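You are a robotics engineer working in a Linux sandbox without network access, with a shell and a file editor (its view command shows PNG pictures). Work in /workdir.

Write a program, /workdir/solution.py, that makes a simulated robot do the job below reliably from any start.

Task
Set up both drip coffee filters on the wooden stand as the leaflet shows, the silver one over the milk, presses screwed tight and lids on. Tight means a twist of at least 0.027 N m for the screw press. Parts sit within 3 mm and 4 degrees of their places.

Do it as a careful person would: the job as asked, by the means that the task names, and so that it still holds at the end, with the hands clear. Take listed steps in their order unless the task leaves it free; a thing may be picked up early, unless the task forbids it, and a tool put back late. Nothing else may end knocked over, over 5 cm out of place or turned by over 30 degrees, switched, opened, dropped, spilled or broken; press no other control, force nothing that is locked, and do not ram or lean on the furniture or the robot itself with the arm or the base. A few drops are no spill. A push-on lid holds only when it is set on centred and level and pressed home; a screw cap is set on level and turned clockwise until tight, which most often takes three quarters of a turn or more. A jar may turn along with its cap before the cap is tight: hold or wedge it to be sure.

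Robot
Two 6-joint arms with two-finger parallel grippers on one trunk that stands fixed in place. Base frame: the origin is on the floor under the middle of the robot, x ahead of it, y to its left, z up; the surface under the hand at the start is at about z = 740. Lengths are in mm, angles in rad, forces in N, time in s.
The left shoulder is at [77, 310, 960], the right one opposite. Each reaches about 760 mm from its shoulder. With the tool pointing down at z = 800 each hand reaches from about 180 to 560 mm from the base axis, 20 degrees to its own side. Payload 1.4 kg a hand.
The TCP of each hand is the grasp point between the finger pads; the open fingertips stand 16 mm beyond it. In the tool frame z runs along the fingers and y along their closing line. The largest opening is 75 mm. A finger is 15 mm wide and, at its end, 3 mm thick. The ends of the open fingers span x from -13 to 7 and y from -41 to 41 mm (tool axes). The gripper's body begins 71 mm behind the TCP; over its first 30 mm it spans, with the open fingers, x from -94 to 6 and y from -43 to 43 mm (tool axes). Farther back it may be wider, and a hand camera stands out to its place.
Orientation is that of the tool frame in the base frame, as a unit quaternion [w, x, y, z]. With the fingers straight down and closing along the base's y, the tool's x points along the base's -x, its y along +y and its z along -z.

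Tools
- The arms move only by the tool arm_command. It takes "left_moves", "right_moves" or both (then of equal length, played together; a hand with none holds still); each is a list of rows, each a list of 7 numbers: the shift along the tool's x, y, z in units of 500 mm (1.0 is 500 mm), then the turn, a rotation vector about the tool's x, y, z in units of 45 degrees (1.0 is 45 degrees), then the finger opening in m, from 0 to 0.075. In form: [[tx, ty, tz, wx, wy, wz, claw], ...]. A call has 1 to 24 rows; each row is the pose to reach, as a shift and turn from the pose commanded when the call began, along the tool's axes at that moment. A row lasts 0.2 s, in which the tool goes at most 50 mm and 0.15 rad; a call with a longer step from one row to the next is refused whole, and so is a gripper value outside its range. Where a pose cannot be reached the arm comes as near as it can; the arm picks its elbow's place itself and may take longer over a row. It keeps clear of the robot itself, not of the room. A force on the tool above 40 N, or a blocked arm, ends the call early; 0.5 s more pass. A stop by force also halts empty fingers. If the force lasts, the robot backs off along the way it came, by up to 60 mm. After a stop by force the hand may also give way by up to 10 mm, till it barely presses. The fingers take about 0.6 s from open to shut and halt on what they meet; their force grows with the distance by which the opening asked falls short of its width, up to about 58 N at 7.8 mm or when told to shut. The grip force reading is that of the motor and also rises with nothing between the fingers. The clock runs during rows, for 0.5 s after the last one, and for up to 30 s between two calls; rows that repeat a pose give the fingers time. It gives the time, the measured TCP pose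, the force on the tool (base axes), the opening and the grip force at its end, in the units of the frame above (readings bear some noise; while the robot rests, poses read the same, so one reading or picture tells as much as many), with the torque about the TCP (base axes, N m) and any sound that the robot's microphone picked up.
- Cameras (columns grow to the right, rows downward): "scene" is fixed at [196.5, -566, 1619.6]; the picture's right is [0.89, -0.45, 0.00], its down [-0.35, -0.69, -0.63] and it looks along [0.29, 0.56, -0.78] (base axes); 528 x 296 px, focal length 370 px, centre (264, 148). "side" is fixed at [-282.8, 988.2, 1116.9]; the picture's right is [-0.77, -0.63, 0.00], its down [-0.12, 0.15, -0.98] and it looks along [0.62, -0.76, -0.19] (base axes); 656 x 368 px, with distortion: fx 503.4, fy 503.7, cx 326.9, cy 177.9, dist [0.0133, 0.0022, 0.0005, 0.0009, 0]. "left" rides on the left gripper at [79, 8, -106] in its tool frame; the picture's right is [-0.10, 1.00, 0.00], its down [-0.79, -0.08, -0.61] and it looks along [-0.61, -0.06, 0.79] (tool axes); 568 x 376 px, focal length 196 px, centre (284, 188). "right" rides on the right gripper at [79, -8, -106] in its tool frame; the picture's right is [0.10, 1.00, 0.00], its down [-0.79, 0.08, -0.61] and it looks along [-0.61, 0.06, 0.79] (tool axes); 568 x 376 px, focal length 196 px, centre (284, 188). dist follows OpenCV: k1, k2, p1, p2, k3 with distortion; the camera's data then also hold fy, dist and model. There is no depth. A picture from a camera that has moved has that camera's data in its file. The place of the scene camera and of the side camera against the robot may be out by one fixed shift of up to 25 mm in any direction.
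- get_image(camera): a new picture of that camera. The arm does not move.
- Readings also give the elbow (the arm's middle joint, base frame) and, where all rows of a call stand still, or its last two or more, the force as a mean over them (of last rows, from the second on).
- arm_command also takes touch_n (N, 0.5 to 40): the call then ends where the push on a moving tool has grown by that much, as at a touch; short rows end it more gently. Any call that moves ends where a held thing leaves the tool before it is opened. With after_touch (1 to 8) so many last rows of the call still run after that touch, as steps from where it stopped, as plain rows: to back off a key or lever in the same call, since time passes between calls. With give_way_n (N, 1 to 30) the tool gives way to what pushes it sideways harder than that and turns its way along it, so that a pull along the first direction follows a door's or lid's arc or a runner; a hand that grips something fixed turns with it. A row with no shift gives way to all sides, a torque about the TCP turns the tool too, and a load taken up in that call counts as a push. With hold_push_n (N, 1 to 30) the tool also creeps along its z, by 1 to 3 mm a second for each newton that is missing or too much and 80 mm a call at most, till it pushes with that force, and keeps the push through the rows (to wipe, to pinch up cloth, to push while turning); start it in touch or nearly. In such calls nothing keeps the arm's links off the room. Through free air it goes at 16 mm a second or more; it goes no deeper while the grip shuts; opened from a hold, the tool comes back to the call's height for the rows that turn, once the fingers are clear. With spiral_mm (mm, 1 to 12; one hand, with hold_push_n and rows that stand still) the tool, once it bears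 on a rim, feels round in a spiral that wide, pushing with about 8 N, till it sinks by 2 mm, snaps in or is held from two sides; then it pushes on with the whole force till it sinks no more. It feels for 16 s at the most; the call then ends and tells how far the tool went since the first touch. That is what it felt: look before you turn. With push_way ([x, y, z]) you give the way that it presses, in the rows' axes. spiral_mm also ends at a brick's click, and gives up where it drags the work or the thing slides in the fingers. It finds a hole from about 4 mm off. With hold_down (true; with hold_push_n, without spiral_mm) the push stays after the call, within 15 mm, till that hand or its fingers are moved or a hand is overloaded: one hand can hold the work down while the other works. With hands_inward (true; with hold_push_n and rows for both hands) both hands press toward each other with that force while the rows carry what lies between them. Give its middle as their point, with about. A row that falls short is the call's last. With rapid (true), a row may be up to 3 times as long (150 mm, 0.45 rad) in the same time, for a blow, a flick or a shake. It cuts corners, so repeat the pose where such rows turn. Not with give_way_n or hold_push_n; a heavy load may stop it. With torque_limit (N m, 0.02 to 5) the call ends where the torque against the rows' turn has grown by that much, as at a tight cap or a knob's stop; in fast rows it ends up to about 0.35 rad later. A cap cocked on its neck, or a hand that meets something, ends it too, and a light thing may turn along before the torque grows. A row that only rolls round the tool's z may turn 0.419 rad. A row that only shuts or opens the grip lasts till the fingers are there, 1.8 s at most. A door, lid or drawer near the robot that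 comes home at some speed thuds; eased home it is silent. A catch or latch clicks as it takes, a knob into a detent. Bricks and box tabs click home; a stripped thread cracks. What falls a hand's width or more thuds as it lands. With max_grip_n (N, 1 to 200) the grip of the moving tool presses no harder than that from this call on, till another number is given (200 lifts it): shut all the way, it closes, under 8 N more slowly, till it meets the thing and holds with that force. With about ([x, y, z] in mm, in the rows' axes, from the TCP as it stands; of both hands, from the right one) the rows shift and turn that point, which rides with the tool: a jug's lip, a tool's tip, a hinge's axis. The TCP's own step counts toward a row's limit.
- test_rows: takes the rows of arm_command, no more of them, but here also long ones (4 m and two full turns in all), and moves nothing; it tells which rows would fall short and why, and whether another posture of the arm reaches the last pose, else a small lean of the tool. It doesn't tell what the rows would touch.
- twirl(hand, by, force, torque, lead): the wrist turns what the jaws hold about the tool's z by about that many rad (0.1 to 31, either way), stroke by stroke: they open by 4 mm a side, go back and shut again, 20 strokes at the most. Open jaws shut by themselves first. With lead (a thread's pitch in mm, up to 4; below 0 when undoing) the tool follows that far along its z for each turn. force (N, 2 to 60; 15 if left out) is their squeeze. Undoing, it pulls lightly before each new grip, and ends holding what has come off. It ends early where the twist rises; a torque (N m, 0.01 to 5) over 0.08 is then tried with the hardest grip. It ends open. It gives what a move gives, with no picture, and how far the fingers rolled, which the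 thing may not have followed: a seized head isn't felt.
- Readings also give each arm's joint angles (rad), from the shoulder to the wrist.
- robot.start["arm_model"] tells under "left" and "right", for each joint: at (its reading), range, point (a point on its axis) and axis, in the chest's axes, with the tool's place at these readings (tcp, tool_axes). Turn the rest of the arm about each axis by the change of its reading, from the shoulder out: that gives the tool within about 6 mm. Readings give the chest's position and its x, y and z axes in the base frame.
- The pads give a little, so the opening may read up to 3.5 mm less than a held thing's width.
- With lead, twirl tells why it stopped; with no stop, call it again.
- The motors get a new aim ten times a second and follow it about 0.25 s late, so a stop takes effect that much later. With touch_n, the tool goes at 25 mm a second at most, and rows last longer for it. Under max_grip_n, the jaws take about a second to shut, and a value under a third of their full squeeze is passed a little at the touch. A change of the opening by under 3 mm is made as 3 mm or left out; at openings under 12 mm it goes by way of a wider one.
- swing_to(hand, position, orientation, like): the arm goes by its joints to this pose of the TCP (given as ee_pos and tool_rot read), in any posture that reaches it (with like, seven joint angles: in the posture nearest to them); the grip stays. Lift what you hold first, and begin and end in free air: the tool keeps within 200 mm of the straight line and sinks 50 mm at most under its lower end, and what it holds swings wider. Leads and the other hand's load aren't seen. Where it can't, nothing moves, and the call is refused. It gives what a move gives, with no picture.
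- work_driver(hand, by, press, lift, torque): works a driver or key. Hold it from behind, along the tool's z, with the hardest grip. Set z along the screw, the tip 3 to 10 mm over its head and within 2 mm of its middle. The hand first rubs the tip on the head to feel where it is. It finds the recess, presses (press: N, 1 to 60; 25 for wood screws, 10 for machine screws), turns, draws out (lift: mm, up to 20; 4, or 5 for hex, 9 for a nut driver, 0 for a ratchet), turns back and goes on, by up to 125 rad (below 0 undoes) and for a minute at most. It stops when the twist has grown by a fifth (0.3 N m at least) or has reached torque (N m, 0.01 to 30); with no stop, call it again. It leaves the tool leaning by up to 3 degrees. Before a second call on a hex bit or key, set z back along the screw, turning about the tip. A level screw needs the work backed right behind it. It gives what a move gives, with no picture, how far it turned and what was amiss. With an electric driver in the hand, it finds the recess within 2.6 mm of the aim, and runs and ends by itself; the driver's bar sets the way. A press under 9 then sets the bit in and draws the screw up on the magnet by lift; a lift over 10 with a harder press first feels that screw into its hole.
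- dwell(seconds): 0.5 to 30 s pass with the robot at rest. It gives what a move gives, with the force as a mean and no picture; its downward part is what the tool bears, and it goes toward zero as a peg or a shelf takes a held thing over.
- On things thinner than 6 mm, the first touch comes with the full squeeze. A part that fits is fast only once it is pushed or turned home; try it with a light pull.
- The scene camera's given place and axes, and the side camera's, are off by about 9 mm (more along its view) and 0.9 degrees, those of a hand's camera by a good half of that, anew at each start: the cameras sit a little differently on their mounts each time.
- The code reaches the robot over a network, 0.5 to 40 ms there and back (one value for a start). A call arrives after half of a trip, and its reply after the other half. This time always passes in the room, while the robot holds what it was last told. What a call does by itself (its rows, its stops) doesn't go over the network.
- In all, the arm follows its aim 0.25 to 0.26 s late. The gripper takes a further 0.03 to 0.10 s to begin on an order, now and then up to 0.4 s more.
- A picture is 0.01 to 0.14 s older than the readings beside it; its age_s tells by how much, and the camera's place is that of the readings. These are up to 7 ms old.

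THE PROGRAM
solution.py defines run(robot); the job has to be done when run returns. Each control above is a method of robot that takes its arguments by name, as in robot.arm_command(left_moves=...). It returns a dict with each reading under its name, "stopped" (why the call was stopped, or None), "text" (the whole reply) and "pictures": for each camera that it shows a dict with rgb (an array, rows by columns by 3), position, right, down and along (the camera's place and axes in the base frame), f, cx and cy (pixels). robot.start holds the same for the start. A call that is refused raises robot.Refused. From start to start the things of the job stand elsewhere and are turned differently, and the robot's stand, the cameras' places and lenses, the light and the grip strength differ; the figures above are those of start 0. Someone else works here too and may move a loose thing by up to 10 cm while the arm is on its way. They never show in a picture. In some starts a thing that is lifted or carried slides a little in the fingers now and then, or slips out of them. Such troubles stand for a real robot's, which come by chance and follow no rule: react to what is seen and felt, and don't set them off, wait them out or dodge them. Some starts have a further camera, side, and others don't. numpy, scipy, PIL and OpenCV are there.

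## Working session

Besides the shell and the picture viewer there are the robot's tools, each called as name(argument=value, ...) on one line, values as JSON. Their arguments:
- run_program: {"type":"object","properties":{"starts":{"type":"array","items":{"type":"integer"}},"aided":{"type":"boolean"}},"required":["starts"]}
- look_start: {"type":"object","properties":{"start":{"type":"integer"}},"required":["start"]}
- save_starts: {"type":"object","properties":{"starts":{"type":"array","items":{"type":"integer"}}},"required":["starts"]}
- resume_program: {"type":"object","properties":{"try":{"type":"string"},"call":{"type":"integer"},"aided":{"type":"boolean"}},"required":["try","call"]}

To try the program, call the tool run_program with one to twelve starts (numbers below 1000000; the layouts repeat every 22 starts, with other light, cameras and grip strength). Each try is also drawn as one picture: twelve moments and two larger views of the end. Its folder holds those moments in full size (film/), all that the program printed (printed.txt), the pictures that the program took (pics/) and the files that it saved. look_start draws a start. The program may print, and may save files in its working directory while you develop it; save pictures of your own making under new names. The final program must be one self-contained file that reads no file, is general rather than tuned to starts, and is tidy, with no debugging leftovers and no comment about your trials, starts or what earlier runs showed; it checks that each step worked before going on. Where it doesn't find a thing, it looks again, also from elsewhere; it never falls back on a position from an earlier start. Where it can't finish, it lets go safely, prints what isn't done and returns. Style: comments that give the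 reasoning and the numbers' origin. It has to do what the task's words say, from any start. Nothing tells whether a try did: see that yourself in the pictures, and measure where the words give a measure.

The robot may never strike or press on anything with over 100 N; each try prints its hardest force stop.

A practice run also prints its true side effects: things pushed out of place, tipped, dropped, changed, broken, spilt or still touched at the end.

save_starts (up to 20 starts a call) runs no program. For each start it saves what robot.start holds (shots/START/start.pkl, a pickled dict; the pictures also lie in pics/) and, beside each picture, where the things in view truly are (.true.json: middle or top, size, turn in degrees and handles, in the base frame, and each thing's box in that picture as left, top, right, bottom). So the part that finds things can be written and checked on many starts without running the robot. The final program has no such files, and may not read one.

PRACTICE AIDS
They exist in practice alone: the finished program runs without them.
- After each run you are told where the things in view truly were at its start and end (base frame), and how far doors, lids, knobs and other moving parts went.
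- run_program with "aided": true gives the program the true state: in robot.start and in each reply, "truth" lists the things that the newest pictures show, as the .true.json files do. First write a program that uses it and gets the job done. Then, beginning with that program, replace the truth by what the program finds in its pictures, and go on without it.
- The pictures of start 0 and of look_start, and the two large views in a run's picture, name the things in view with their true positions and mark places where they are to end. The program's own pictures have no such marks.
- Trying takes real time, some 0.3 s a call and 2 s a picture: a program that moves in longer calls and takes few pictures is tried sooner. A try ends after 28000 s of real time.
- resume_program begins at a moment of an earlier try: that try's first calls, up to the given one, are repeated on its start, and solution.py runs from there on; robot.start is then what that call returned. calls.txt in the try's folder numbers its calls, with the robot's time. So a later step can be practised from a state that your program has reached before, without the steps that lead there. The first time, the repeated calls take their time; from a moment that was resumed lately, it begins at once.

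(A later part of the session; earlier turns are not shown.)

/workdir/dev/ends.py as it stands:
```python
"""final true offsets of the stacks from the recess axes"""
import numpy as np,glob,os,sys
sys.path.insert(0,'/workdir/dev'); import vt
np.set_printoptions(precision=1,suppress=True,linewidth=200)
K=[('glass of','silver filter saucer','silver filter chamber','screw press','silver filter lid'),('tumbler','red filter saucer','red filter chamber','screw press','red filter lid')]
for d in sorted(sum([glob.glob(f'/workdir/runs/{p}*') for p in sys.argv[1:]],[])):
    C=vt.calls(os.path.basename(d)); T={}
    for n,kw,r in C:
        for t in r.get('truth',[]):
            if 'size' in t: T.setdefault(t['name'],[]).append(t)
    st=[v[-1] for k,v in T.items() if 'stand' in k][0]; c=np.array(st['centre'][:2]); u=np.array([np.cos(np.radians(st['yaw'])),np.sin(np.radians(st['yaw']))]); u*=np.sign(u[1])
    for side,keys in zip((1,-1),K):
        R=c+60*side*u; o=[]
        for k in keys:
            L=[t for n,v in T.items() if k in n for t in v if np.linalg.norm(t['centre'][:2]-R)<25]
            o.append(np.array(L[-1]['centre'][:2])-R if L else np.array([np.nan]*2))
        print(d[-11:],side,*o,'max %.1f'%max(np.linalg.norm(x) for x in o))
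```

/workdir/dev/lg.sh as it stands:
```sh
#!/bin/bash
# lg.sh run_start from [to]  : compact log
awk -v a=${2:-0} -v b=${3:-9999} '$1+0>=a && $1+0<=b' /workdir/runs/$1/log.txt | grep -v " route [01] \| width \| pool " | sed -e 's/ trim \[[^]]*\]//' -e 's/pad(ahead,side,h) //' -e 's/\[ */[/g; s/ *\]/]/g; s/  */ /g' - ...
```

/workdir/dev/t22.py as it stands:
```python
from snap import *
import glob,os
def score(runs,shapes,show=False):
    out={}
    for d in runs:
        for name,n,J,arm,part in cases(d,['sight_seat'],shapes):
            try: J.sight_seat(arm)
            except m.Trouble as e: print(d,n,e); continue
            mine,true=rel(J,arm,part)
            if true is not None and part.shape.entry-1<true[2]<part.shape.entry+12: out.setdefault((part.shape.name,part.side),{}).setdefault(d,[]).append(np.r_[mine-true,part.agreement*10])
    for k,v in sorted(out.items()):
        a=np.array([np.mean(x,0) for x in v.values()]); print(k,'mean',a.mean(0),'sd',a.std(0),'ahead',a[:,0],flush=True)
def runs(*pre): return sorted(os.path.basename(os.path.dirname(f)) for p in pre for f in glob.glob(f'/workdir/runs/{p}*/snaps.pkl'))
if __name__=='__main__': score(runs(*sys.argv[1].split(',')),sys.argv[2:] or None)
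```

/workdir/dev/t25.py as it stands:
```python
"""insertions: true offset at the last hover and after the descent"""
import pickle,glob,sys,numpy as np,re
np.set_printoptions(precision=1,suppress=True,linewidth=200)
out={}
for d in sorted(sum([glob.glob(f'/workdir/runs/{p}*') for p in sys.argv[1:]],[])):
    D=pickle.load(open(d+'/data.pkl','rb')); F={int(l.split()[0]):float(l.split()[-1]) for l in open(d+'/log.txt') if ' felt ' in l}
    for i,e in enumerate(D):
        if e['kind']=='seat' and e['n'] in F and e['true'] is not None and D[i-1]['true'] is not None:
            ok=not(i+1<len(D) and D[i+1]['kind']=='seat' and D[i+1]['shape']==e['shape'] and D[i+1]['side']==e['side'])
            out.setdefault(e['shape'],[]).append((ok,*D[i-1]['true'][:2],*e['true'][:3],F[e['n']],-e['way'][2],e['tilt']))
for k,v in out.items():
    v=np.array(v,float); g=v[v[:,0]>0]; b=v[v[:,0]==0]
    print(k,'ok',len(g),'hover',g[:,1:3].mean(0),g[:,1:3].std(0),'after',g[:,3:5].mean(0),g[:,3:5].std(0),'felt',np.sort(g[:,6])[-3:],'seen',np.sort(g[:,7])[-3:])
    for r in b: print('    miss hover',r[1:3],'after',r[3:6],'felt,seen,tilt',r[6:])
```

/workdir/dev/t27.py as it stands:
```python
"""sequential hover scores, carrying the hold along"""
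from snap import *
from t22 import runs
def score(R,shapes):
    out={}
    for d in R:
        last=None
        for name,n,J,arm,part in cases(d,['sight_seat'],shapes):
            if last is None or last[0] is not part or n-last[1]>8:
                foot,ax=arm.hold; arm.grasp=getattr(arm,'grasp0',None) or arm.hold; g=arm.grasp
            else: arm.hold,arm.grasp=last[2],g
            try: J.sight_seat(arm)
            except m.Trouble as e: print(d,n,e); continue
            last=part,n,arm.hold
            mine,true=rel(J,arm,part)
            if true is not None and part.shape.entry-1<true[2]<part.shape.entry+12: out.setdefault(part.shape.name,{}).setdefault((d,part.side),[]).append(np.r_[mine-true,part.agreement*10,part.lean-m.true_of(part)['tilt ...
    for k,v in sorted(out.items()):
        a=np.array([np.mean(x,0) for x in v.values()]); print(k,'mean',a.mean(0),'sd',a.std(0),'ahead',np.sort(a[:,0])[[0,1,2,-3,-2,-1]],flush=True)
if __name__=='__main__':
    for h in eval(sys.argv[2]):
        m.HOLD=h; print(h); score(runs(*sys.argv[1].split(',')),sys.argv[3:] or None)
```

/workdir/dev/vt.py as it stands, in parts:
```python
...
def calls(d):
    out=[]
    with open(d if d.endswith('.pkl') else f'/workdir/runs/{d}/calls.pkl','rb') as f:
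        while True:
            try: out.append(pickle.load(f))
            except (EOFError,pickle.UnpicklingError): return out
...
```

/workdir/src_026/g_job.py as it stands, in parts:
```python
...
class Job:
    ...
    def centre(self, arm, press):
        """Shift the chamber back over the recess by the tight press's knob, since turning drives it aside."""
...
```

run_program(starts=[32,33,34,35,36,37,38,39,40,43], aided=true)

```text
start 32: the program ran to its end; ended at 1254 s after 828 calls; force stops 0; side effects: none; picture: runs/026_start32/film.png
truly, at the start (base frame, mm): wooden coffee stand middle [509.0, -72.0, 750.0], turned -149.0 degrees; glass of condensed milk middle [678.0, 179.0, 789.0], turned -28.0 degrees; silver filter saucer middle [451.0, -299.0, 756.0], turned -176.0 degrees; silver filter chamber middle [567.0, 138.0, 774.0], turned 151.0 degrees; silver filter lid middle [463.0, 288.0, 760.0], turned -106.0 degrees; empty coffee tumbler middle [623.0, -324.0, 789.0], turned 130.0 degrees; red filter saucer middle [515.0, 388.0, 754.0], turned 9.0 degrees; red filter chamber middle [603.0, -435.0, 774.0], turned -91.0 degrees; red filter lid middle [473.0, -391.0, 760.0], turned -79.0 degrees; screw press middle [471.0, 183.0, 764.0], turned -66.0 degrees; screw press middle [574.0, -235.0, 764.0], turned -88.0 degrees; drip filter board middle [572.0, -362.0, 744.0], turned -90.0 degrees; blue washing trug middle [585.0, -617.0, 782.0], turned 180.0 degrees; yellow t-shirt middle [594.0, -620.0, 777.0], its own corners (two of the hem, then the upper outer ends) [[590.0, -541.0, 746.0], [598.0, -613.0, 746.0], [496.0, -669.0, 746.0], [671.0, -566.0, 746.0]], the middle of its top edge [571.0, -704.0, 750.0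], 21% lying open; coffee glass board middle [572.0, 250.0, 744.0], turned -90.0 degrees
truly, at the end (base frame, mm): wooden coffee stand middle [509.0, -72.0, 750.0], turned -149.0 degrees; glass of condensed milk middle [560.0, -42.0, 792.0], turned -51.0 degrees; silver filter saucer middle [560.0, -43.0, 835.0], turned -119.0 degrees; silver filter chamber middle [559.0, -44.0, 861.0], turned 158.0 degrees; silver filter lid middle [560.0, -44.0, 894.0], turned -139.0 degrees; empty coffee tumbler middle [458.0, -103.0, 792.0], turned 157.0 degrees; red filter saucer middle [459.0, -102.0, 835.0], turned -41.0 degrees; red filter chamber middle [460.0, -102.0, 861.0], turned -49.0 degrees; red filter lid middle [460.0, -101.0, 894.0], turned -39.0 degrees; screw press middle [559.0, -44.0, 868.0], turned -60.0 degrees; screw press middle [460.0, -102.0, 868.0], turned -67.0 degrees; drip filter board middle [572.0, -362.0, 744.0], turned -90.0 degrees; blue washing trug middle [585.0, -617.0, 782.0], turned 180.0 degrees; yellow t-shirt middle [594.0, -620.0, 777.0], its own corners (two of the hem, then the upper outer ends) [[590.0, -541.0, 746.0], [598.0, -613.0, 746.0], [496.0, -669.0, 746.0], [671.0, -566.0, 746.0]], the middle of its top edge [571.0, -704.0, 750.0], 21% lying open; coffee glass board middle [572.0, 250.0, 744.0], turned -90.0 degrees
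Setback: the right arm can't reach [559. -50. 886.].
Both filters are set up.

start 33: the program ran to its end; ended at 1265 s after 802 calls; force stops 0; side effects: none; picture: runs/026_start33/film.png
truly, at the start (base frame, mm): wooden coffee stand middle [495.0, -15.0, 750.0], turned -158.0 degrees; glass of condensed milk middle [585.0, 174.0, 789.0], turned 22.0 degrees; silver filter saucer middle [525.0, -184.0, 756.0], turned 17.0 degrees; silver filter chamber middle [549.0, 387.0, 774.0], turned 14.0 degrees; silver filter lid middle [651.0, 429.0, 760.0], turned 117.0 degrees; empty coffee tumbler middle [711.0, -191.0, 787.0], turned 50.0 degrees; red filter saucer middle [462.0, 184.0, 756.0], turned -135.0 degrees; red filter chamber middle [695.0, -399.0, 774.0], turned -17.0 degrees; red filter lid middle [491.0, -331.0, 760.0], turned 175.0 degrees; screw press middle [476.0, 419.0, 764.0], turned 85.0 degrees; screw press middle [564.0, -278.0, 764.0], turned -63.0 degrees; coffee glass board middle [556.0, 298.0, 744.0], turned -87.0 degrees; blue washing trug middle [585.0, -567.0, 782.0], turned 180.0 degrees; yellow t-shirt middle [594.0, -570.0, 777.0], its own corners (two of the hem, then the upper outer ends) [[590.0, -491.0, 746.0], [598.0, -563.0, 746.0], [496.0, -619.0, 746.0], [671.0, -516.0, 746.0]], the middle of its top edge [571.0, -654.0, 750.0], 21% lying open; drip filter board middle [572.0, -312.0, 744.0], turned -90.0 degrees
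truly, at the end (base frame, mm): wooden coffee stand middle [495.0, -15.0, 750.0], turned -158.0 degrees; glass of condensed milk middle [551.0, 8.0, 792.0], turned 3.0 degrees; silver filter saucer middle [551.0, 7.0, 835.0], turned 47.0 degrees; silver filter chamber middle [550.0, 6.0, 861.0], turned -19.0 degrees; silver filter lid middle [551.0, 5.0, 894.0], turned 74.0 degrees; empty coffee tumbler middle [440.0, -39.0, 792.0], turned 83.0 degrees; red filter saucer middle [439.0, -38.0, 835.0], turned -163.0 degrees; red filter chamber middle [439.0, -37.0, 861.0], turned 37.0 degrees; red filter lid middle [440.0, -36.0, 894.0], turned -146.0 degrees; screw press middle [550.0, 6.0, 868.0], turned 48.0 degrees; screw press middle [439.0, -37.0, 868.0], turned -42.0 degrees; coffee glass board middle [556.0, 298.0, 744.0], turned -87.0 degrees; blue washing trug middle [585.0, -567.0, 782.0], turned 180.0 degrees; yellow t-shirt middle [594.0, -570.0, 777.0], its own corners (two of the hem, then the upper outer ends) [[590.0, -491.0, 746.0], [598.0, -563.0, 746.0], [496.0, -619.0, 746.0], [671.0, -516.0, 746.0]], the middle of its top edge [571.0, -654.0, 750.0], 21% lying open; drip filter board middle [572.0, -312.0, 744.0], turned -90.0 degrees
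Both filters are set up.

start 34: the program ran to its end; ended at 1052 s after 665 calls; force stops 0; side effects: none; picture: runs/026_start34/film.png
truly, at the start (base frame, mm): wooden coffee stand middle [527.0, -26.0, 750.0], turned 156.0 degrees; glass of condensed milk middle [633.0, 173.0, 789.0], turned 143.0 degrees; silver filter saucer middle [523.0, -211.0, 756.0], turned 78.0 degrees; silver filter chamber middle [637.0, 298.0, 774.0], turned 173.0 degrees; silver filter lid middle [520.0, 397.0, 760.0], turned 26.0 degrees; empty coffee tumbler middle [709.0, -298.0, 787.0], turned 145.0 degrees; red filter saucer middle [478.0, 181.0, 756.0], turned -78.0 degrees; red filter chamber middle [603.0, -401.0, 774.0], turned 161.0 degrees; red filter lid middle [451.0, -384.0, 760.0], turned 91.0 degrees; screw press middle [462.0, 297.0, 764.0], turned -127.0 degrees; screw press middle [504.0, -310.0, 764.0], turned -142.0 degrees; coffee glass board middle [556.0, 290.0, 744.0], turned -98.0 degrees; blue washing trug middle [585.0, -567.0, 782.0], turned 180.0 degrees; yellow t-shirt middle [594.0, -570.0, 777.0], its own corners (two of the hem, then the upper outer ends) [[590.0, -491.0, 746.0], [598.0, -563.0, 746.0], [496.0, -619.0, 746.0], [671.0, -516.0, 746.0]], the middle of its top edge [571.0, -654.0, 750.0], 21% lying open; drip filter board middle [572.0, -312.0, 744.0], turned -90.0 degrees
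truly, at the end (base frame, mm): wooden coffee stand middle [527.0, -26.0, 750.0], turned 156.0 degrees; glass of condensed milk middle [474.0, -2.0, 792.0], turned 119.0 degrees; silver filter saucer middle [523.0, -211.0, 756.0], turned 78.0 degrees; silver filter chamber middle [637.0, 298.0, 774.0], turned 173.0 degrees; silver filter lid middle [520.0, 397.0, 760.0], turned 26.0 degrees; empty coffee tumbler middle [581.0, -51.0, 792.0], turned 150.0 degrees; red filter saucer middle [314.0, 272.0, 749.0], turned -55.0 degrees; red filter chamber middle [603.0, -401.0, 774.0], turned 161.0 degrees; red filter lid middle [451.0, -384.0, 760.0], turned 91.0 degrees; screw press middle [521.0, 279.0, 764.0], turned -127.0 degrees; screw press middle [504.0, -310.0, 764.0], turned -142.0 degrees; drip filter board middle [572.0, -312.0, 744.0], turned -90.0 degrees; coffee glass board middle [556.0, 290.0, 744.0], turned -98.0 degrees; blue washing trug middle [585.0, -567.0, 782.0], turned 180.0 degrees; yellow t-shirt middle [594.0, -570.0, 777.0], its own corners (two of the hem, then the upper outer ends) [[590.0, -491.0, 746.0], [598.0, -563.0, 746.0], [496.0, -619.0, 746.0], [671.0, -516.0, 746.0]], the middle of its top edge [571.0, -654.0, 750.0], 21% lying open
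Setback: the red filter's saucer isn't between the pads.
Setback: the red filter's saucer isn't where it was.
Setback: the red filter's saucer isn't where it was.
Setback: the fingers didn't come to the red filter's saucer.
Setback: the red filter's saucer isn't where it was.
Setback: the red filter's saucer isn't where it was.
Setback: the red filter's saucer isn't where it was.
Setback: the red filter's saucer isn't where it was.
Setback: the red filter's saucer isn't where it was.
Not done: the red filter's saucer isn't in its place.
Not done: the silver filter's saucer isn't in its place.
Not done: the red filter's chamber isn't in its place.
Not done: the silver filter's chamber isn't in its place.
Not done: the red filter's press isn't in its place.
Not done: the silver filter's press isn't in its place.
Not done: the red filter's lid isn't in its place.
Not done: the silver filter's lid isn't in its place.

start 35: the program ran to its end; ended at 1265 s after 787 calls; force stops 0; side effects: none; picture: runs/026_start35/film.png
truly, at the start (base frame, mm): wooden coffee stand middle [531.0, 34.0, 750.0], turned 59.0 degrees; glass of condensed milk middle [641.0, 297.0, 789.0], turned -82.0 degrees; silver filter saucer middle [480.0, -178.0, 756.0], turned -117.0 degrees; silver filter chamber middle [489.0, 378.0, 774.0], turned -60.0 degrees; silver filter lid middle [510.0, 482.0, 760.0], turned 130.0 degrees; empty coffee tumbler middle [650.0, -162.0, 789.0], turned 159.0 degrees; red filter saucer middle [486.0, 252.0, 756.0], turned 45.0 degrees; red filter chamber middle [664.0, -329.0, 774.0], turned 146.0 degrees; red filter lid middle [482.0, -334.0, 760.0], turned 10.0 degrees; screw press middle [601.0, 367.0, 764.0], turned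 -99.0 degrees; screw press middle [577.0, -302.0, 764.0], turned -44.0 degrees; blue washing trug middle [585.0, -517.0, 782.0], turned 180.0 degrees; yellow t-shirt middle [594.0, -520.0, 777.0], its own corners (two of the hem, then the upper outer ends) [[590.0, -441.0, 746.0], [598.0, -513.0, 746.0], [496.0, -569.0, 746.0], [671.0, -466.0, 746.0]], the middle of its top edge [571.0, -604.0, 750.0], 21% lying open; coffee glass board middle [556.0, 360.0, 744.0], turned -82.0 degrees; drip filter board middle [572.0, -262.0, 744.0], turned -90.0 degrees
truly, at the end (base frame, mm): wooden coffee stand middle [531.0, 34.0, 750.0], turned 59.0 degrees; glass of condensed milk middle [562.0, 84.0, 792.0], turned -106.0 degrees; silver filter saucer middle [563.0, 83.0, 835.0], turned -83.0 degrees; silver filter chamber middle [564.0, 82.0, 861.0], turned -109.0 degrees; silver filter lid middle [564.0, 81.0, 894.0], turned 84.0 degrees; empty coffee tumbler middle [500.0, -17.0, 792.0], turned 173.0 degrees; red filter saucer middle [498.0, -17.0, 835.0], turned -18.0 degrees; red filter chamber middle [497.0, -17.0, 861.0], turned 160.0 degrees; red filter lid middle [497.0, -16.0, 894.0], turned 48.0 degrees; screw press middle [564.0, 82.0, 868.0], turned -145.0 degrees; screw press middle [497.0, -17.0, 868.0], turned -42.0 degrees; coffee glass board middle [556.0, 360.0, 744.0], turned -82.0 degrees; yellow t-shirt middle [594.0, -520.0, 777.0], its own corners (two of the hem, then the upper outer ends) [[590.0, -441.0, 746.0], [598.0, -513.0, 746.0], [496.0, -569.0, 746.0], [671.0, -466.0, 746.0]], the middle of its top edge [571.0, -604.0, 750.0], 21% lying open; blue washing trug middle [585.0, -517.0, 782.0], turned 180.0 degrees; drip filter board middle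 [572.0, -262.0, 744.0], turned -90.0 degrees
Setback: the red filter's chamber isn't where it was.
Both filters are set up.

start 36: the program ran to its end; ended at 1374 s after 876 calls; force stops 0; side effects: none; picture: runs/026_start36/film.png
truly, at the start (base frame, mm): wooden coffee stand middle [530.0, 25.0, 750.0], turned -77.0 degrees; glass of condensed milk middle [582.0, 203.0, 789.0], turned -111.0 degrees; silver filter saucer middle [437.0, -218.0, 754.0], turned -37.0 degrees; silver filter chamber middle [654.0, 408.0, 774.0], turned -44.0 degrees; silver filter lid middle [557.0, 432.0, 760.0], turned 137.0 degrees; empty coffee tumbler middle [583.0, -229.0, 789.0], turned 41.0 degrees; red filter saucer middle [525.0, 318.0, 756.0], turned -52.0 degrees; red filter chamber middle [658.0, -331.0, 774.0], turned -44.0 degrees; red filter lid middle [468.0, -360.0, 760.0], turned 121.0 degrees; screw press middle [631.0, 311.0, 764.0], turned 50.0 degrees; screw press middle [565.0, -390.0, 764.0], turned 170.0 degrees; coffee glass board middle [564.0, 314.0, 744.0], turned -91.0 degrees; blue washing trug middle [585.0, -567.0, 782.0], turned 180.0 degrees; yellow t-shirt middle [594.0, -570.0, 777.0], its own corners (two of the hem, then the upper outer ends) [[590.0, -491.0, 746.0], [598.0, -563.0, 746.0], [496.0, -619.0, 746.0], [671.0, -516.0, 746.0]], the middle of its top edge [571.0, -654.0, 750.0], 21% lying open; drip filter board middle [572.0, -312.0, 744.0], turned -90.0 degrees
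truly, at the end (base frame, mm): wooden coffee stand middle [530.0, 24.0, 750.0], turned -77.0 degrees; glass of condensed milk middle [518.0, 83.0, 792.0], turned -128.0 degrees; silver filter saucer middle [517.0, 82.0, 835.0], turned -62.0 degrees; silver filter chamber middle [516.0, 83.0, 861.0], turned -98.0 degrees; silver filter lid middle [517.0, 82.0, 894.0], turned 96.0 degrees; empty coffee tumbler middle [542.0, -35.0, 792.0], turned 63.0 degrees; red filter saucer middle [541.0, -36.0, 835.0], turned -105.0 degrees; red filter chamber middle [540.0, -36.0, 861.0], turned -31.0 degrees; red filter lid middle [539.0, -36.0, 894.0], turned 166.0 degrees; screw press middle [516.0, 83.0, 868.0], turned 5.0 degrees; screw press middle [540.0, -36.0, 868.0], turned -179.0 degrees; coffee glass board middle [564.0, 314.0, 744.0], turned -91.0 degrees; blue washing trug middle [585.0, -567.0, 782.0], turned 180.0 degrees; yellow t-shirt middle [594.0, -570.0, 777.0], its own corners (two of the hem, then the upper outer ends) [[590.0, -491.0, 746.0], [598.0, -563.0, 746.0], [496.0, -619.0, 746.0], [671.0, -516.0, 746.0]], the middle of its top edge [571.0, -654.0, 750.0], 21% lying open; drip filter board middle [572.0, -312.0, 744.0], turned -90.0 degrees
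Setback: the red filter's press isn't where it was.
Setback: the right arm was stopped: stopped in row 17 (right hand): the held thing left the tool; the commanded pose is now the measured one.
Both filters are set up.

start 37: the program ran to its end; ended at 1517 s after 964 calls; force stops 0; side effects: none; picture: runs/026_start37/film.png
truly, at the start (base frame, mm): wooden coffee stand middle [456.0, 5.0, 750.0], turned -69.0 degrees; glass of condensed milk middle [611.0, 201.0, 789.0], turned -78.0 degrees; silver filter saucer middle [469.0, -234.0, 756.0], turned 39.0 degrees; silver filter chamber middle [657.0, 403.0, 774.0], turned -5.0 degrees; silver filter lid middle [443.0, 411.0, 757.0], turned -7.0 degrees; empty coffee tumbler middle [652.0, -225.0, 789.0], turned -170.0 degrees; red filter saucer middle [463.0, 215.0, 756.0], turned -105.0 degrees; red filter chamber middle [707.0, -338.0, 772.0], turned 36.0 degrees; red filter lid middle [525.0, -386.0, 760.0], turned -87.0 degrees; screw press middle [639.0, 277.0, 764.0], turned -123.0 degrees; screw press middle [569.0, -191.0, 764.0], turned -99.0 degrees; yellow t-shirt middle [594.0, -570.0, 777.0], its own corners (two of the hem, then the upper outer ends) [[590.0, -491.0, 746.0], [598.0, -563.0, 746.0], [496.0, -619.0, 746.0], [671.0, -516.0, 746.0]], the middle of its top edge [571.0, -654.0, 750.0], 21% lying open; blue washing trug middle [585.0, -567.0, 782.0], turned 180.0 degrees; drip filter board middle [572.0, -312.0, 744.0], turned -90.0 degrees; coffee glass board middle [578.0, 284.0, 744.0], turned -91.0 degrees
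truly, at the end (base frame, mm): wooden coffee stand middle [456.0, 5.0, 750.0], turned -69.0 degrees; glass of condensed milk middle [436.0, 62.0, 792.0], turned -101.0 degrees; silver filter saucer middle [438.0, 62.0, 835.0], turned 69.0 degrees; silver filter chamber middle [439.0, 62.0, 861.0], turned -64.0 degrees; silver filter lid middle [438.0, 61.0, 894.0], turned -55.0 degrees; empty coffee tumbler middle [478.0, -51.0, 792.0], turned -149.0 degrees; red filter saucer middle [480.0, -51.0, 835.0], turned -143.0 degrees; red filter chamber middle [481.0, -51.0, 861.0], turned 50.0 degrees; red filter lid middle [482.0, -50.0, 894.0], turned -51.0 degrees; screw press middle [439.0, 62.0, 868.0], turned -166.0 degrees; screw press middle [481.0, -51.0, 868.0], turned -98.0 degrees; blue washing trug middle [585.0, -567.0, 782.0], turned 180.0 degrees; yellow t-shirt middle [594.0, -570.0, 777.0], its own corners (two of the hem, then the upper outer ends) [[590.0, -491.0, 746.0], [598.0, -563.0, 746.0], [496.0, -619.0, 746.0], [671.0, -516.0, 746.0]], the middle of its top edge [571.0, -654.0, 750.0], 21% lying open; drip filter board middle [572.0, -312.0, 744.0], turned -90.0 degrees; coffee glass board middle [578.0, 284.0, 744.0], turned -91.0 degrees
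Setback: the red filter's press isn't to be seen in its chamber.
Setback: the right arm can't reach [490. -56. 887.].
Setback: the silver filter's press isn't where it was.
Setback: the left arm was stopped: stopped in row 1 (left hand): the held thing left the tool; the commanded pose is now the measured one.
Both filters are set up.

start 38: the program ran to its end; ended at 2649 s after 1700 calls; force stops 0; side effects: none; picture: runs/026_start38/film.png
truly, at the start (base frame, mm): wooden coffee stand middle [506.0, -94.0, 750.0], turned -15.0 degrees; glass of condensed milk middle [560.0, 171.0, 789.0], turned 5.0 degrees; silver filter saucer middle [437.0, -324.0, 754.0], turned 21.0 degrees; silver filter chamber middle [662.0, 223.0, 774.0], turned 144.0 degrees; silver filter lid middle [487.0, 346.0, 760.0], turned -96.0 degrees; empty coffee tumbler middle [651.0, -234.0, 789.0], turned -90.0 degrees; red filter saucer middle [453.0, 168.0, 756.0], turned -109.0 degrees; red filter chamber middle [671.0, -311.0, 774.0], turned 16.0 degrees; red filter lid middle [453.0, -428.0, 760.0], turned -89.0 degrees; screw press middle [573.0, 285.0, 764.0], turned 176.0 degrees; screw press middle [640.0, -457.0, 764.0], turned -35.0 degrees; drip filter board middle [572.0, -362.0, 744.0], turned -90.0 degrees; coffee glass board middle [545.0, 205.0, 744.0], turned -109.0 degrees
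truly, at the end (base frame, mm): wooden coffee stand middle [506.0, -94.0, 750.0], turned -15.0 degrees; glass of condensed milk middle [446.0, -79.0, 792.0], turned -29.0 degrees; silver filter saucer middle [446.0, -78.0, 835.0], turned 63.0 degrees; silver filter chamber middle [508.0, 43.0, 766.0], turned -150.0 degrees; silver filter lid middle [487.0, 346.0, 760.0], turned -96.0 degrees; empty coffee tumbler middle [542.0, -133.0, 792.0], turned -68.0 degrees; red filter saucer middle [452.0, -211.0, 753.0], turned -103.0 degrees; red filter chamber middle [410.0, 58.0, 766.0], turned -165.0 degrees; red filter lid middle [453.0, -428.0, 760.0], turned -89.0 degrees; screw press middle [573.0, 286.0, 764.0], turned 176.0 degrees; screw press middle [409.0, 64.0, 766.0], turned -165.0 degrees; drip filter board middle [572.0, -362.0, 744.0], turned -90.0 degrees; blue washing trug middle [585.0, -617.0, 782.0], turned 180.0 degrees; yellow t-shirt middle [594.0, -620.0, 777.0], its own corners (two of the hem, then the upper outer ends) [[590.0, -541.0, 746.0], [598.0, -613.0, 746.0], [496.0, -669.0, 746.0], [671.0, -566.0, 746.0]], the middle of its top edge [571.0, -704.0, 750.0], 21% lying open; coffee glass board middle [545.0, 206.0, 744.0], turned -109.0 degrees
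Setback: the right arm can't reach [ 564. -117.  871.].
Setback: the red filter's saucer wasn't found.
Setback: the red filter's chamber wasn't found.
Setback: the red filter's chamber wasn't found.
Setback: the silver filter's chamber wasn't found.
Setback: the silver filter's chamber wasn't found.
Setback: the red filter's glass wasn't found.
Setback: the silver filter's chamber wasn't found.
Setback: the silver filter's chamber wasn't found.
Not done: the red filter's saucer isn't in its place.
Not done: the red filter's chamber isn't in its place.
Not done: the silver filter's chamber isn't in its place.
Not done: the silver filter's press isn't in its place.
Not done: the red filter's lid isn't in its place.
Not done: the silver filter's lid isn't in its place.

start 39: the program ran to its end; ended at 1297 s after 820 calls; force stops 0; side effects: none; picture: runs/026_start39/film.png
truly, at the start (base frame, mm): wooden coffee stand middle [489.0, -51.0, 750.0], turned 159.0 degrees; glass of condensed milk middle [656.0, 239.0, 789.0], turned 2.0 degrees; silver filter saucer middle [523.0, -271.0, 756.0], turned 112.0 degrees; silver filter chamber middle [566.0, 333.0, 774.0], turned 51.0 degrees; silver filter lid middle [444.0, 417.0, 758.0], turned -12.0 degrees; empty coffee tumbler middle [673.0, -220.0, 789.0], turned -68.0 degrees; red filter saucer middle [438.0, 170.0, 754.0], turned -167.0 degrees; red filter chamber middle [647.0, -382.0, 774.0], turned -90.0 degrees; red filter lid middle [538.0, -375.0, 760.0], turned 97.0 degrees; screw press middle [567.0, 413.0, 764.0], turned 180.0 degrees; screw press middle [649.0, -305.0, 764.0], turned -168.0 degrees; drip filter board middle [572.0, -312.0, 744.0], turned -90.0 degrees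; coffee glass board middle [572.0, 300.0, 744.0], turned -90.0 degrees
truly, at the end (base frame, mm): wooden coffee stand middle [489.0, -51.0, 750.0], turned 159.0 degrees; glass of condensed milk middle [433.0, -29.0, 792.0], turned -34.0 degrees; silver filter saucer middle [434.0, -30.0, 835.0], turned 146.0 degrees; silver filter chamber middle [435.0, -30.0, 861.0], turned -14.0 degrees; silver filter lid middle [435.0, -30.0, 894.0], turned -69.0 degrees; empty coffee tumbler middle [544.0, -72.0, 792.0], turned -57.0 degrees; red filter saucer middle [545.0, -71.0, 835.0], turned 165.0 degrees; red filter chamber middle [545.0, -71.0, 861.0], turned -31.0 degrees; red filter lid middle [546.0, -70.0, 894.0], turned 130.0 degrees; screw press middle [435.0, -30.0, 868.0], turned 106.0 degrees; screw press middle [545.0, -71.0, 868.0], turned -126.0 degrees; blue washing trug middle [585.0, -567.0, 782.0], turned 180.0 degrees; yellow t-shirt middle [594.0, -570.0, 777.0], its own corners (two of the hem, then the upper outer ends) [[590.0, -491.0, 746.0], [598.0, -563.0, 746.0], [496.0, -619.0, 746.0], [671.0, -516.0, 746.0]], the middle of its top edge [571.0, -654.0, 750.0], 21% lying open; drip filter board middle [572.0, -312.0, 744.0], turned -90.0 degrees; coffee glass board middle [572.0, 300.0, 744.0], turned -90.0 degrees
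Setback: the silver filter's press isn't to be seen in its chamber.
Both filters are set up.

start 40: the program ran to its end; ended at 1139 s after 701 calls; force stops 0; side effects: none; picture: runs/026_start40/film.png
truly, at the start (base frame, mm): wooden coffee stand middle [454.0, 15.0, 750.0], turned 120.0 degrees; glass of condensed milk middle [451.0, 269.0, 789.0], turned -70.0 degrees; silver filter saucer middle [447.0, -205.0, 754.0], turned -28.0 degrees; silver filter chamber middle [663.0, 269.0, 774.0], turned 7.0 degrees; silver filter lid middle [451.0, 422.0, 759.0], turned -131.0 degrees; empty coffee tumbler middle [705.0, -221.0, 789.0], turned 19.0 degrees; red filter saucer middle [542.0, 207.0, 756.0], turned 92.0 degrees; red filter chamber middle [559.0, -274.0, 774.0], turned -96.0 degrees; red filter lid middle [489.0, -306.0, 760.0], turned -4.0 degrees; screw press middle [569.0, 303.0, 764.0], turned -87.0 degrees; screw press middle [564.0, -173.0, 764.0], turned -59.0 degrees; blue washing trug middle [585.0, -567.0, 782.0], turned 180.0 degrees; yellow t-shirt middle [594.0, -570.0, 777.0], its own corners (two of the hem, then the upper outer ends) [[590.0, -491.0, 746.0], [598.0, -563.0, 746.0], [496.0, -619.0, 746.0], [671.0, -516.0, 746.0]], the middle of its top edge [571.0, -654.0, 750.0], 21% lying open; coffee glass board middle [569.0, 303.0, 744.0], turned -87.0 degrees; drip filter board middle [576.0, -286.0, 744.0], turned -95.0 degrees
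truly, at the end (base frame, mm): wooden coffee stand middle [454.0, 15.0, 750.0], turned 120.0 degrees; glass of condensed milk middle [425.0, 67.0, 792.0], turned -101.0 degrees; silver filter saucer middle [425.0, 66.0, 835.0], turned -6.0 degrees; silver filter chamber middle [425.0, 65.0, 861.0], turned -52.0 degrees; silver filter lid middle [424.0, 65.0, 894.0], turned 178.0 degrees; empty coffee tumbler middle [485.0, -37.0, 792.0], turned 54.0 degrees; red filter saucer middle [484.0, -37.0, 835.0], turned 64.0 degrees; red filter chamber middle [483.0, -37.0, 861.0], turned -74.0 degrees; red filter lid middle [483.0, -36.0, 894.0], turned 30.0 degrees; screw press middle [425.0, 65.0, 868.0], turned -148.0 degrees; screw press middle [483.0, -37.0, 868.0], turned -48.0 degrees; blue washing trug middle [585.0, -567.0, 782.0], turned 180.0 degrees; yellow t-shirt middle [594.0, -570.0, 777.0], its own corners (two of the hem, then the upper outer ends) [[590.0, -491.0, 746.0], [598.0, -563.0, 746.0], [496.0, -619.0, 746.0], [671.0, -516.0, 746.0]], the middle of its top edge [571.0, -654.0, 750.0], 21% lying open; coffee glass board middle [569.0, 303.0, 744.0], turned -87.0 degrees; drip filter board middle [576.0, -286.0, 744.0], turned -95.0 degrees
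Both filters are set up.

start 43: the program ran to its end; ended at 1792 s after 1138 calls; force stops 0; side effects: none; picture: runs/026_start43/film.png
truly, at the start (base frame, mm): wooden coffee stand middle [519.0, 14.0, 750.0], turned 27.0 degrees; glass of condensed milk middle [582.0, 182.0, 789.0], turned -116.0 degrees; silver filter saucer middle [514.0, -218.0, 756.0], turned 70.0 degrees; silver filter chamber middle [581.0, 392.0, 774.0], turned 129.0 degrees; silver filter lid middle [454.0, 388.0, 760.0], turned 152.0 degrees; empty coffee tumbler middle [715.0, -187.0, 786.0], turned 60.0 degrees; red filter saucer middle [483.0, 261.0, 756.0], turned 156.0 degrees; red filter chamber middle [651.0, -336.0, 774.0], turned 166.0 degrees; red filter lid middle [466.0, -366.0, 760.0], turned -112.0 degrees; screw press middle [605.0, 283.0, 764.0], turned 35.0 degrees; screw press middle [572.0, -312.0, 764.0], turned -90.0 degrees; coffee glass board middle [542.0, 286.0, 744.0], turned -92.0 degrees; yellow t-shirt middle [594.0, -570.0, 777.0], its own corners (two of the hem, then the upper outer ends) [[590.0, -491.0, 746.0], [598.0, -563.0, 746.0], [496.0, -619.0, 746.0], [671.0, -516.0, 746.0]], the middle of its top edge [571.0, -654.0, 750.0], 21% lying open; blue washing trug middle [585.0, -567.0, 782.0], turned 180.0 degrees; drip filter board middle [572.0, -312.0, 744.0], turned -90.0 degrees
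truly, at the end (base frame, mm): wooden coffee stand middle [519.0, 14.0, 750.0], turned 27.0 degrees; glass of condensed milk middle [565.0, 257.0, 776.0], turned -166.0 degrees; silver filter saucer middle [514.0, -218.0, 756.0], turned 70.0 degrees; silver filter chamber middle [581.0, 393.0, 774.0], turned 129.0 degrees; silver filter lid middle [454.0, 388.0, 760.0], turned 152.0 degrees; empty coffee tumbler middle [715.0, -187.0, 786.0], turned 60.0 degrees; red filter saucer middle [483.0, 261.0, 756.0], turned 156.0 degrees; red filter chamber middle [651.0, -336.0, 774.0], turned 166.0 degrees; red filter lid middle [466.0, -366.0, 760.0], turned -112.0 degrees; screw press middle [605.0, 284.0, 764.0], turned 35.0 degrees; screw press middle [572.0, -312.0, 764.0], turned -90.0 degrees; coffee glass board middle [542.0, 286.0, 744.0], turned -92.0 degrees; blue washing trug middle [585.0, -567.0, 782.0], turned 180.0 degrees; yellow t-shirt middle [594.0, -570.0, 777.0], its own corners (two of the hem, then the upper outer ends) [[590.0, -491.0, 746.0], [598.0, -563.0, 746.0], [496.0, -619.0, 746.0], [671.0, -516.0, 746.0]], the middle of its top edge [571.0, -654.0, 750.0], 21% lying open; drip filter board middle [572.0, -312.0, 744.0], turned -90.0 degrees
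Setback: the left arm was stopped: stopped in row 6 (left hand): the held thing left the tool; the commanded pose is now the measured one.
Setback: the silver filter's press wasn't found.
Setback: the silver filter's press wasn't found.
Setback: the silver filter's press wasn't found.
Setback: the silver filter's press wasn't found.
Setback: the silver filter's press wasn't found.
Setback: the silver filter's press wasn't found.
Setback: the silver filter's press wasn't found.
Setback: the silver filter's press wasn't found.
Not done: the silver filter's glass isn't in its place.
Not done: the red filter's glass isn't in its place.
Not done: the silver filter's saucer isn't in its place.
Not done: the red filter's saucer isn't in its place.
Not done: the silver filter's chamber isn't in its place.
Not done: the red filter's chamber isn't in its place.
Not done: the silver filter's press isn't in its place.
Not done: the red filter's press isn't in its place.
Not done: the silver filter's lid isn't in its place.
Not done: the red filter's lid isn't in its place.
```

```bash
cd /workdir
grep -h SETBACK runs/026_start43/log.txt | head -2 | cut -c1-100; W=160 dev/lg.sh 026_start43 40 70 | cut -c1-170| head -20; python dev/ends.py 026_start3[235679] 026_start40
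```

```text
55 88s SETBACK the left arm was stopped: stopped in row 6 (left hand): the held thing left the tool;
193 303s SETBACK the silver filter's press wasn't found
44 61s surveyed [-0.7 0.7 -0.] t0/0 ? [1.2 -1.7 0.8] t0/0 [-1.6 -0.1 0.9] t0/0 [-1.2 1.9 0.3] t0/0 [3.2 -2.3 0.3] t0/0 [-0.5 1.5 0.5] t0/0 [2. -2.2 0.4] t0/0 [-
44 61s plan silver glass [(0.5, 0.7, 'left', 35), (0.1, 2.7, 'left', 30), (0.5, 0.7, 'left', 35)]
44 61s route -19 1
46 78s sight a0.73 [-0.6 0.7 -0.1] t0/0
48 80s sight a0.76 [-0.4 0.6 0.2] t0/0
50 81s sight a0.84 [-0.2 0.6 0.3] t0/0
50 81s grasp miss [0.2 0.6 0.1]
54 85s hold a0.84 [0. -0.1 58.1] tilt 34.8 0.1 [1.8 0.2 3.8] t0/0
55 88s SETBACK the left arm was stopped: stopped in row 6 (left hand): the held thing left the tool; the commanded pose is now the measured one
57 90s route -33 1
026_start32 1 [-0.4 -0.9] [-0.4 -1.9] [-1.4 -2.9] [-1.4 -2.9] [-0.4 -2.9] max 3.2
026_start32 -1 [ 0.4 -0.1] [1.4 0.9] [2.4 0.9] [2.4 0.9] [2.4 1.9] max 3.1
026_start33 1 [0.4 0.5] [ 0.4 -0.5] [-0.6 -1.5] [-0.6 -1.5] [ 0.4 -2.5] max 2.5
026_start33 -1 [ 0.6 -1.5] [-0.4 -0.5] [-0.4  0.5] [-0.4  0.5] [0.6 1.5] max 1.6
026_start35 1 [ 0.1 -1.4] [ 1.1 -2.4] [ 2.1 -3.4] [ 2.1 -3.4] [ 2.1 -4.4] max 4.9
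026_start35 -1 [-0.1  0.4] [-2.1  0.4] [-3.1  0.4] [-3.1  0.4] [-3.1  1.4] max 3.4
026_start36 1 [1.5 0.5] [ 0.5 -0.5] [-0.5  0.5] [-0.5  0.5] [ 0.5 -0.5] max 1.6
026_start36 -1 [-1.5 -0.5] [-2.5 -1.5] [-3.5 -1.5] [-3.5 -1.5] [-4.5 -1.5] max 4.8
026_start37 1 [1.5 1. ] [3.5 1. ] [4.5 1. ] [4.5 1. ] [ 3.5 -0. ] max 4.6
026_start37 -1 [0.5 0. ] [2.5 0. ] [3.5 0. ] [3.5 0. ] [4.5 1. ] max 4.6
026_start39 1 [0.  0.5] [ 1.  -0.5] [ 2.  -0.5] [ 2.  -0.5] [ 2.  -0.5] max 2.1
026_start39 -1 [-1.   0.5] [-0.   1.5] [-0.   1.5] [-0.   1.5] [1.  2.5] max 2.7
026_start40 1 [1. 0.] [ 1. -1.] [ 1. -2.] [ 1. -2.] [ 0. -2.] max 2.2
026_start40 -1 [ 1. -0.] [ 0. -0.] [-1. -0.] [-1. -0.] [-1.  1.] max 1.4
```

```bash
cd /workdir && python - <<'E'
import sys,numpy as np,cv2; sys.path.insert(0,'dev'); import vt
C=vt.calls('026_start43'); ims=[]
for i in range(44,62):
    n,kw,r=C[i]
    if n!='get_image': print(i,len(kw.get('left_moves',[])),r['time_s'],r['left_ee_pos'],r['left_grip_width'],r['left_gripper_force'],r['left_contact_force'],(r['stopped'] or '')[:40], r.get('sound') or '')
    else:
        print(i,[(x.get('centre'),x.get('tilt')) for x in r.get('truth',[]) if 'milk' in x['name']]); ims.append(r['pictures']['left']['rgb'][:,100:470,::-1])
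cv2.imwrite('pics/a.png',np.hstack(ims[:4]))
E
```

```text
44 0 60.6 [270.0, 451.4, 959.8] 75.0 0.0 [-0.4, 0.1, -0.3]  
45 15 77.5 [555.4, 184.1, 898.7] 69.9 0.0 [-2.5, 0.3, -0.2]  
46 [([582.0, 182.0, 789.0], 0)]
47 7 79.5 [570.2, 180.4, 846.9] 69.9 0.1 [-1.2, 0.6, 0.8]  
48 [([582.0, 182.0, 789.0], 0)]
49 6 81.3 [579.1, 179.8, 828.1] 69.9 0.1 [-1.2, -0.6, 0.3]  
50 [([582.0, 182.0, 789.0], 0)]
51 1 82.1 [579.0, 179.4, 828.6] 69.9 0.1 [-0.7, 0.9, 0.7]  
52 1 83.6 [579.9, 179.1, 829.4] 54.9 20.6 [0.9, -0.4, 1.0]  
53 6 85.3 [580.7, 178.8, 848.1] 54.9 20.8 [0.2, -0.3, -1.1]  
54 [([582.0, 182.0, 806.0], 0)]
55 20 88.1 [588.2, 177.3, 936.3] 15.9 0.0 [-1.1, -0.1, -0.6] stopped in row 6 (left hand): the held t 
56 1 88.9 [588.9, 178.3, 937.3] 0.0 2.2 [0.9, -0.7, 0.3]  
57 1 90.2 [588.8, 177.1, 937.1] 26.1 0.0 [0.5, -0.3, 0.8]  
58 16 93.9 [285.4, 461.2, 966.1] 26.1 0.0 [0.4, 0.2, -0.8]  
59 9 96.2 [416.1, 328.2, 967.1] 75.0 0.1 [-2.0, 0.1, -0.5]  
60 [([565.0, 257.0, 776.0], 90)]
61 10 98.8 [392.9, 539.6, 957.9] 75.0 0.0 [-0.6, -0.4, -0.3]  
```

View /workdir/pics/a.png

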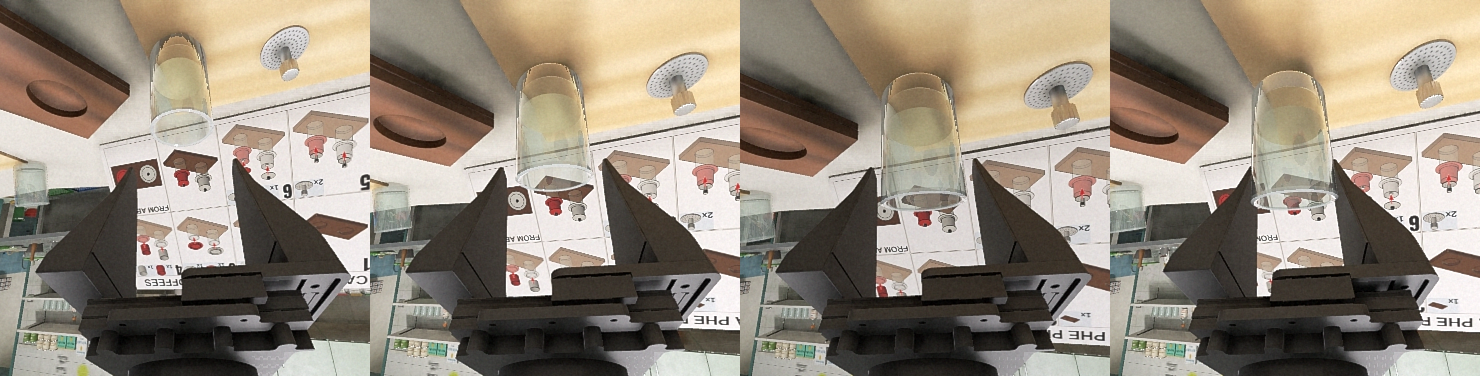

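```bash
cd /workdir && n=$(grep -m1 SETBACK runs/026_start34/log.txt | cut -d' ' -f1); W=140 dev/lg.sh 026_start34 $((n-14)) $((n+200)) | grep -v "route" | head -40; echo; n=$(grep SETBACK runs/026_start36/log.txt | tail -1| cut -d' ' -f1); W=140 dev/lg.sh 026_start36 $((n-6)) $((n+60)) | grep -v "route" | head -12
```

```text
134 195s sight a0.87 [-2. 0.9 1.2] t0/0
136 198s sight a0.87 [-1.9 0.8 1.5] t0/0
138 200s sight a0.78 [-2. 0.5 1.8] t0/0
138 200s grasp miss [25.3 4.8 19.2]
141 204s sight a0.80 [1. -2.1 2.] t0/0
141 204s grasp miss [9.4 -5.8 4.9]
144 207s sight a0.52 [9.6 -8. 1.1] t0/0
144 207s grasp miss [2.4 0.8 -0.1]
146 212s SETBACK the red saucer isn't between the pads
193 279s stand 0.69
195 284s seated rel [0.2 0.2 1.1] true [1.7 0.7 0.] t0.3/0 a 0.61 0.82 F [-1.1 -0.2 -0.3]
197 285s seated rel [-1.4 -0.6 0.5] true [-0.3 -0.9 -0.] t0.3/0 a 0.70 0.67 F [-1.9 1.4 0.2]
197 285s surveyed [-1.5 0.4 -0.] t0/0 [-0.7 0.8 0.] t0/0 [0.6 -1.1 0.9] t0/0 [-2. 1.6 0.8] t0/0 [0.1 3.5 0.1] t0/0 [2.6 -2.3 0.5] t0/0 [-2.5
197 285s plan red saucer [(2.9, 2.2, 'right', 50), (0.1, inf, 'left', 30), (11.8, 1.2, 'right', 40)]
201 306s sight a0.88 [-2. 1.4 1.2] t0/0
203 308s sight a0.85 [-2. 1. 1.6] t0/0
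205 310s sight a0.82 [-2. 0.8 1.8] t0/0
205 310s grasp miss [23.8 8.3 21.8]
208 314s sight a0.79 [-0. -2.6 1.1] t0/1
208 314s grasp miss [9.9 -8.3 1.4]
211 317s sight a0.71 [7.7 -9.6 2.4] t0/0
211 317s grasp miss [12. -3.3 2.2]
214 320s sight a0.48 [17. -15. 2.4] t0/0
214 320s grasp miss [9.6 -1.2 3.1]
217 323s sight a0.28 [27.7 -18.7 1.1] t0/13
217 323s SETBACK the red saucer isn't where it was
262 389s stand 0.69
264 393s seated rel [-0. 0. 1.2] true [1.7 0.7 0.] t0.4/0 a 0.62 0.84 F [-1. -0.3 -0.2]
266 395s seated rel [-1.2 -0.6 0.5] true [-0.3 -0.9 -0.] t0.2/0 a 0.68 0.66 F [-1.5 1.2 0.4]
266 395s surveyed [-1.8 0.4 -0.] t0/0 [-0.5 0.8 0.] t0/0 [0.6 -1.1 1.] t0/0 [-2. 1.2 0.9] t0/0 [-0. 3.6 0.] t0/0 [2.6 -2.2 0.5] t0/0 [-1.8 2
266 395s plan red saucer [(2.5, 2.2, 'right', 50), (0.1, inf, 'left', 30), (11.2, 1.2, 'right', 40)]
270 415s sight a0.90 [-1.9 1. 1.3] t0/0
272 417s sight a0.83 [-1.8 0.8 1.6] t0/0
274 419s sight a0.81 [-1.8 0.6 1.9] t0/0
274 419s grasp miss [23.6 10.3 23.2]
277 423s sight a0.39 [-0.7 0.6 0.6] t0/10
277 423s grasp miss [7.7 -0.2 8.9]
280 426s sight a0.30 [6.4 -2.1 1.6] t0/18
280 426s SETBACK the red saucer isn't where it was
325 491s stand 0.69

751 1204s sight a0.91 [1.4 -2.1 1.6] t0/0
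751 1204s grasp miss [-1.9 -0.4 -0.]
755 1209s hold a0.92 [-1.8 0.1 21.4] tilt 34.7 -0.2 [2.3 -2.4 1.9] t0/0
756 1213s SETBACK the right arm was stopped: stopped in row 17 (right hand): the held thing left the tool; the commanded pose is now the mea
801 1276s stand 0.73
803 1280s seated rel [-1.4 -0.1 2.2] true [-1.3 0.5 0.] t1.5/0 a 0.76 0.93 0.81 0.91 F [-0.6 -0.1 -1.5]
805 1282s seated rel [0.3 0.8 -2.4] true None t1.4/None a 0.80 0.94 0.76 0.69 0.38 F [-2.9 0.5 -0.7]
805 1282s askew rel [-10.8 3.3 2.5] true None t14.7/None a 0.31 F [-2.9 0.5 -0.7]
808 1290s seated rel [0.9 -1.7 -1.7] true None t4.9/None a 0.69 0.00 0.81 0.74 0.52 F [-1.8 -0.2 -0.2]
808 1290s askew rel [-4.3 -7.3 3.2] true None t15.4/None a 0.42 F [-1.8 -0.2 -0.2]
810 1292s seated rel [0.8 2.7 -0.] true None t5.0/None a 0.98 0.00 0.79 0.70 0.49 F [-0.4 -0.6 -0.4]
810 1292s askew rel [4. 5.6 2.3] true None t12.0/None a 0.43 F [-0.4 -0.6 -0.4]
```

```bash
cd /workdir && grep " plan " runs/026_start34/log.txt | head -4 | cut -c1-150; python - <<'E'
import sys,numpy as np,cv2; sys.path.insert(0,'dev'); import vt
C=vt.calls('026_start34'); ims=[]
for i in range(132,147):
    n,kw,r=C[i]
    if n!='get_image': print(i,len(kw.get('right_moves',[])),r['time_s'],r['right_ee_pos'],r['right_grip_width'],r['right_contact_force'],r['right_wrist_torque'],r['right_joint angles'],(r['stopped'] or '')[:40], r.get('sound') or '')
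    else: ims.append(r['pictures']['right']['rgb'][:,60:510,::-1])
cv2.imwrite('pics/a.png',np.hstack(ims[:3]))
E
```

```text
43 59s plan red filter's glass [(6.0, 8.2, 'right', 65), (2.9, 22.7, 'right', 70), (inf, 0.7, 'right', 35)]
60 100s plan red filter's glass [(0.5, 0.7, 'right', 35), (0.1, inf, 'left', 30), (0.5, 0.7, 'right', 35)]
105 150s plan silver filter's glass [(1.1, 1.2, 'left', 40), (1.1, 1.7, 'left', 45), (12.7, 0.2, 'left', 30)]
130 184s plan red filter's saucer [(2.2, 2.2, 'right', 50), (0.1, inf, 'left', 30), (9.5, 1.2, 'right', 40)]
132 24 194.7 [495.2, 143.0, 859.2] 69.8 [1.1, 0.8, 0.9] [-0.01, 0.01, 0.02] [0.792, 0.878, 0.0, 1.276, 0.093, 1.527, -0.14]  
133 1 195.4 [495.0, 143.0, 858.9] 69.8 [0.8, -0.2, 1.0] [-0.03, -0.04, -0.03] [0.792, 0.878, 0.0, 1.276, 0.093, 1.527, -0.14]  
135 8 197.6 [493.6, 171.5, 811.8] 69.8 [0.0, -0.8, 1.3] [-0.03, 0.03, 0.03] [0.826, 1.031, 0.0, 1.197, 0.0, 1.532, -0.119]  
137 8 199.8 [497.4, 186.9, 799.2] 69.8 [1.1, 0.0, 0.3] [-0.06, 0.0, 0.05] [0.838, 1.101, 0.0, 1.133, -0.037, 1.536, -0.105]  
139 7 201.8 [486.2, 181.3, 796.6] 69.8 [1.8, 2.0, -1.5] [-0.01, 0.0, 0.04] [0.843, 1.063, 0.0, 1.215, -0.07, 1.536, -0.093]  
140 6 203.5 [479.5, 179.7, 786.0] 69.8 [1.1, 0.3, -0.1] [0.01, 0.02, 0.03] [0.85, 1.065, 0.0, 1.257, -0.106, 1.536, -0.087]  
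142 5 205.1 [473.5, 180.7, 784.8] 69.8 [0.9, 0.9, -0.7] [-0.02, 0.0, 0.0] [0.857, 1.061, 0.0, 1.257, -0.086, 1.538, -0.08]  
143 5 206.6 [470.8, 185.7, 779.7] 69.8 [-0.4, -0.7, 1.5] [-0.01, 0.0, 0.02] [0.867, 1.077, 0.0, 1.248, -0.099, 1.546, -0.07]  
145 1 207.4 [473.4, 184.9, 782.5] 69.8 [-0.1, -1.7, 0.2] [0.01, -0.06, 0.0] [0.862, 1.077, 0.0, 1.237, -0.087, 1.543, -0.072]  
146 1 212.2 [474.3, 185.7, 783.7] 1.6 [-0.7, -0.9, -0.2] [0.0, 0.0, 0.01] [0.862, 1.077, 0.0, 1.232, -0.087, 1.545, -0.072]  
```

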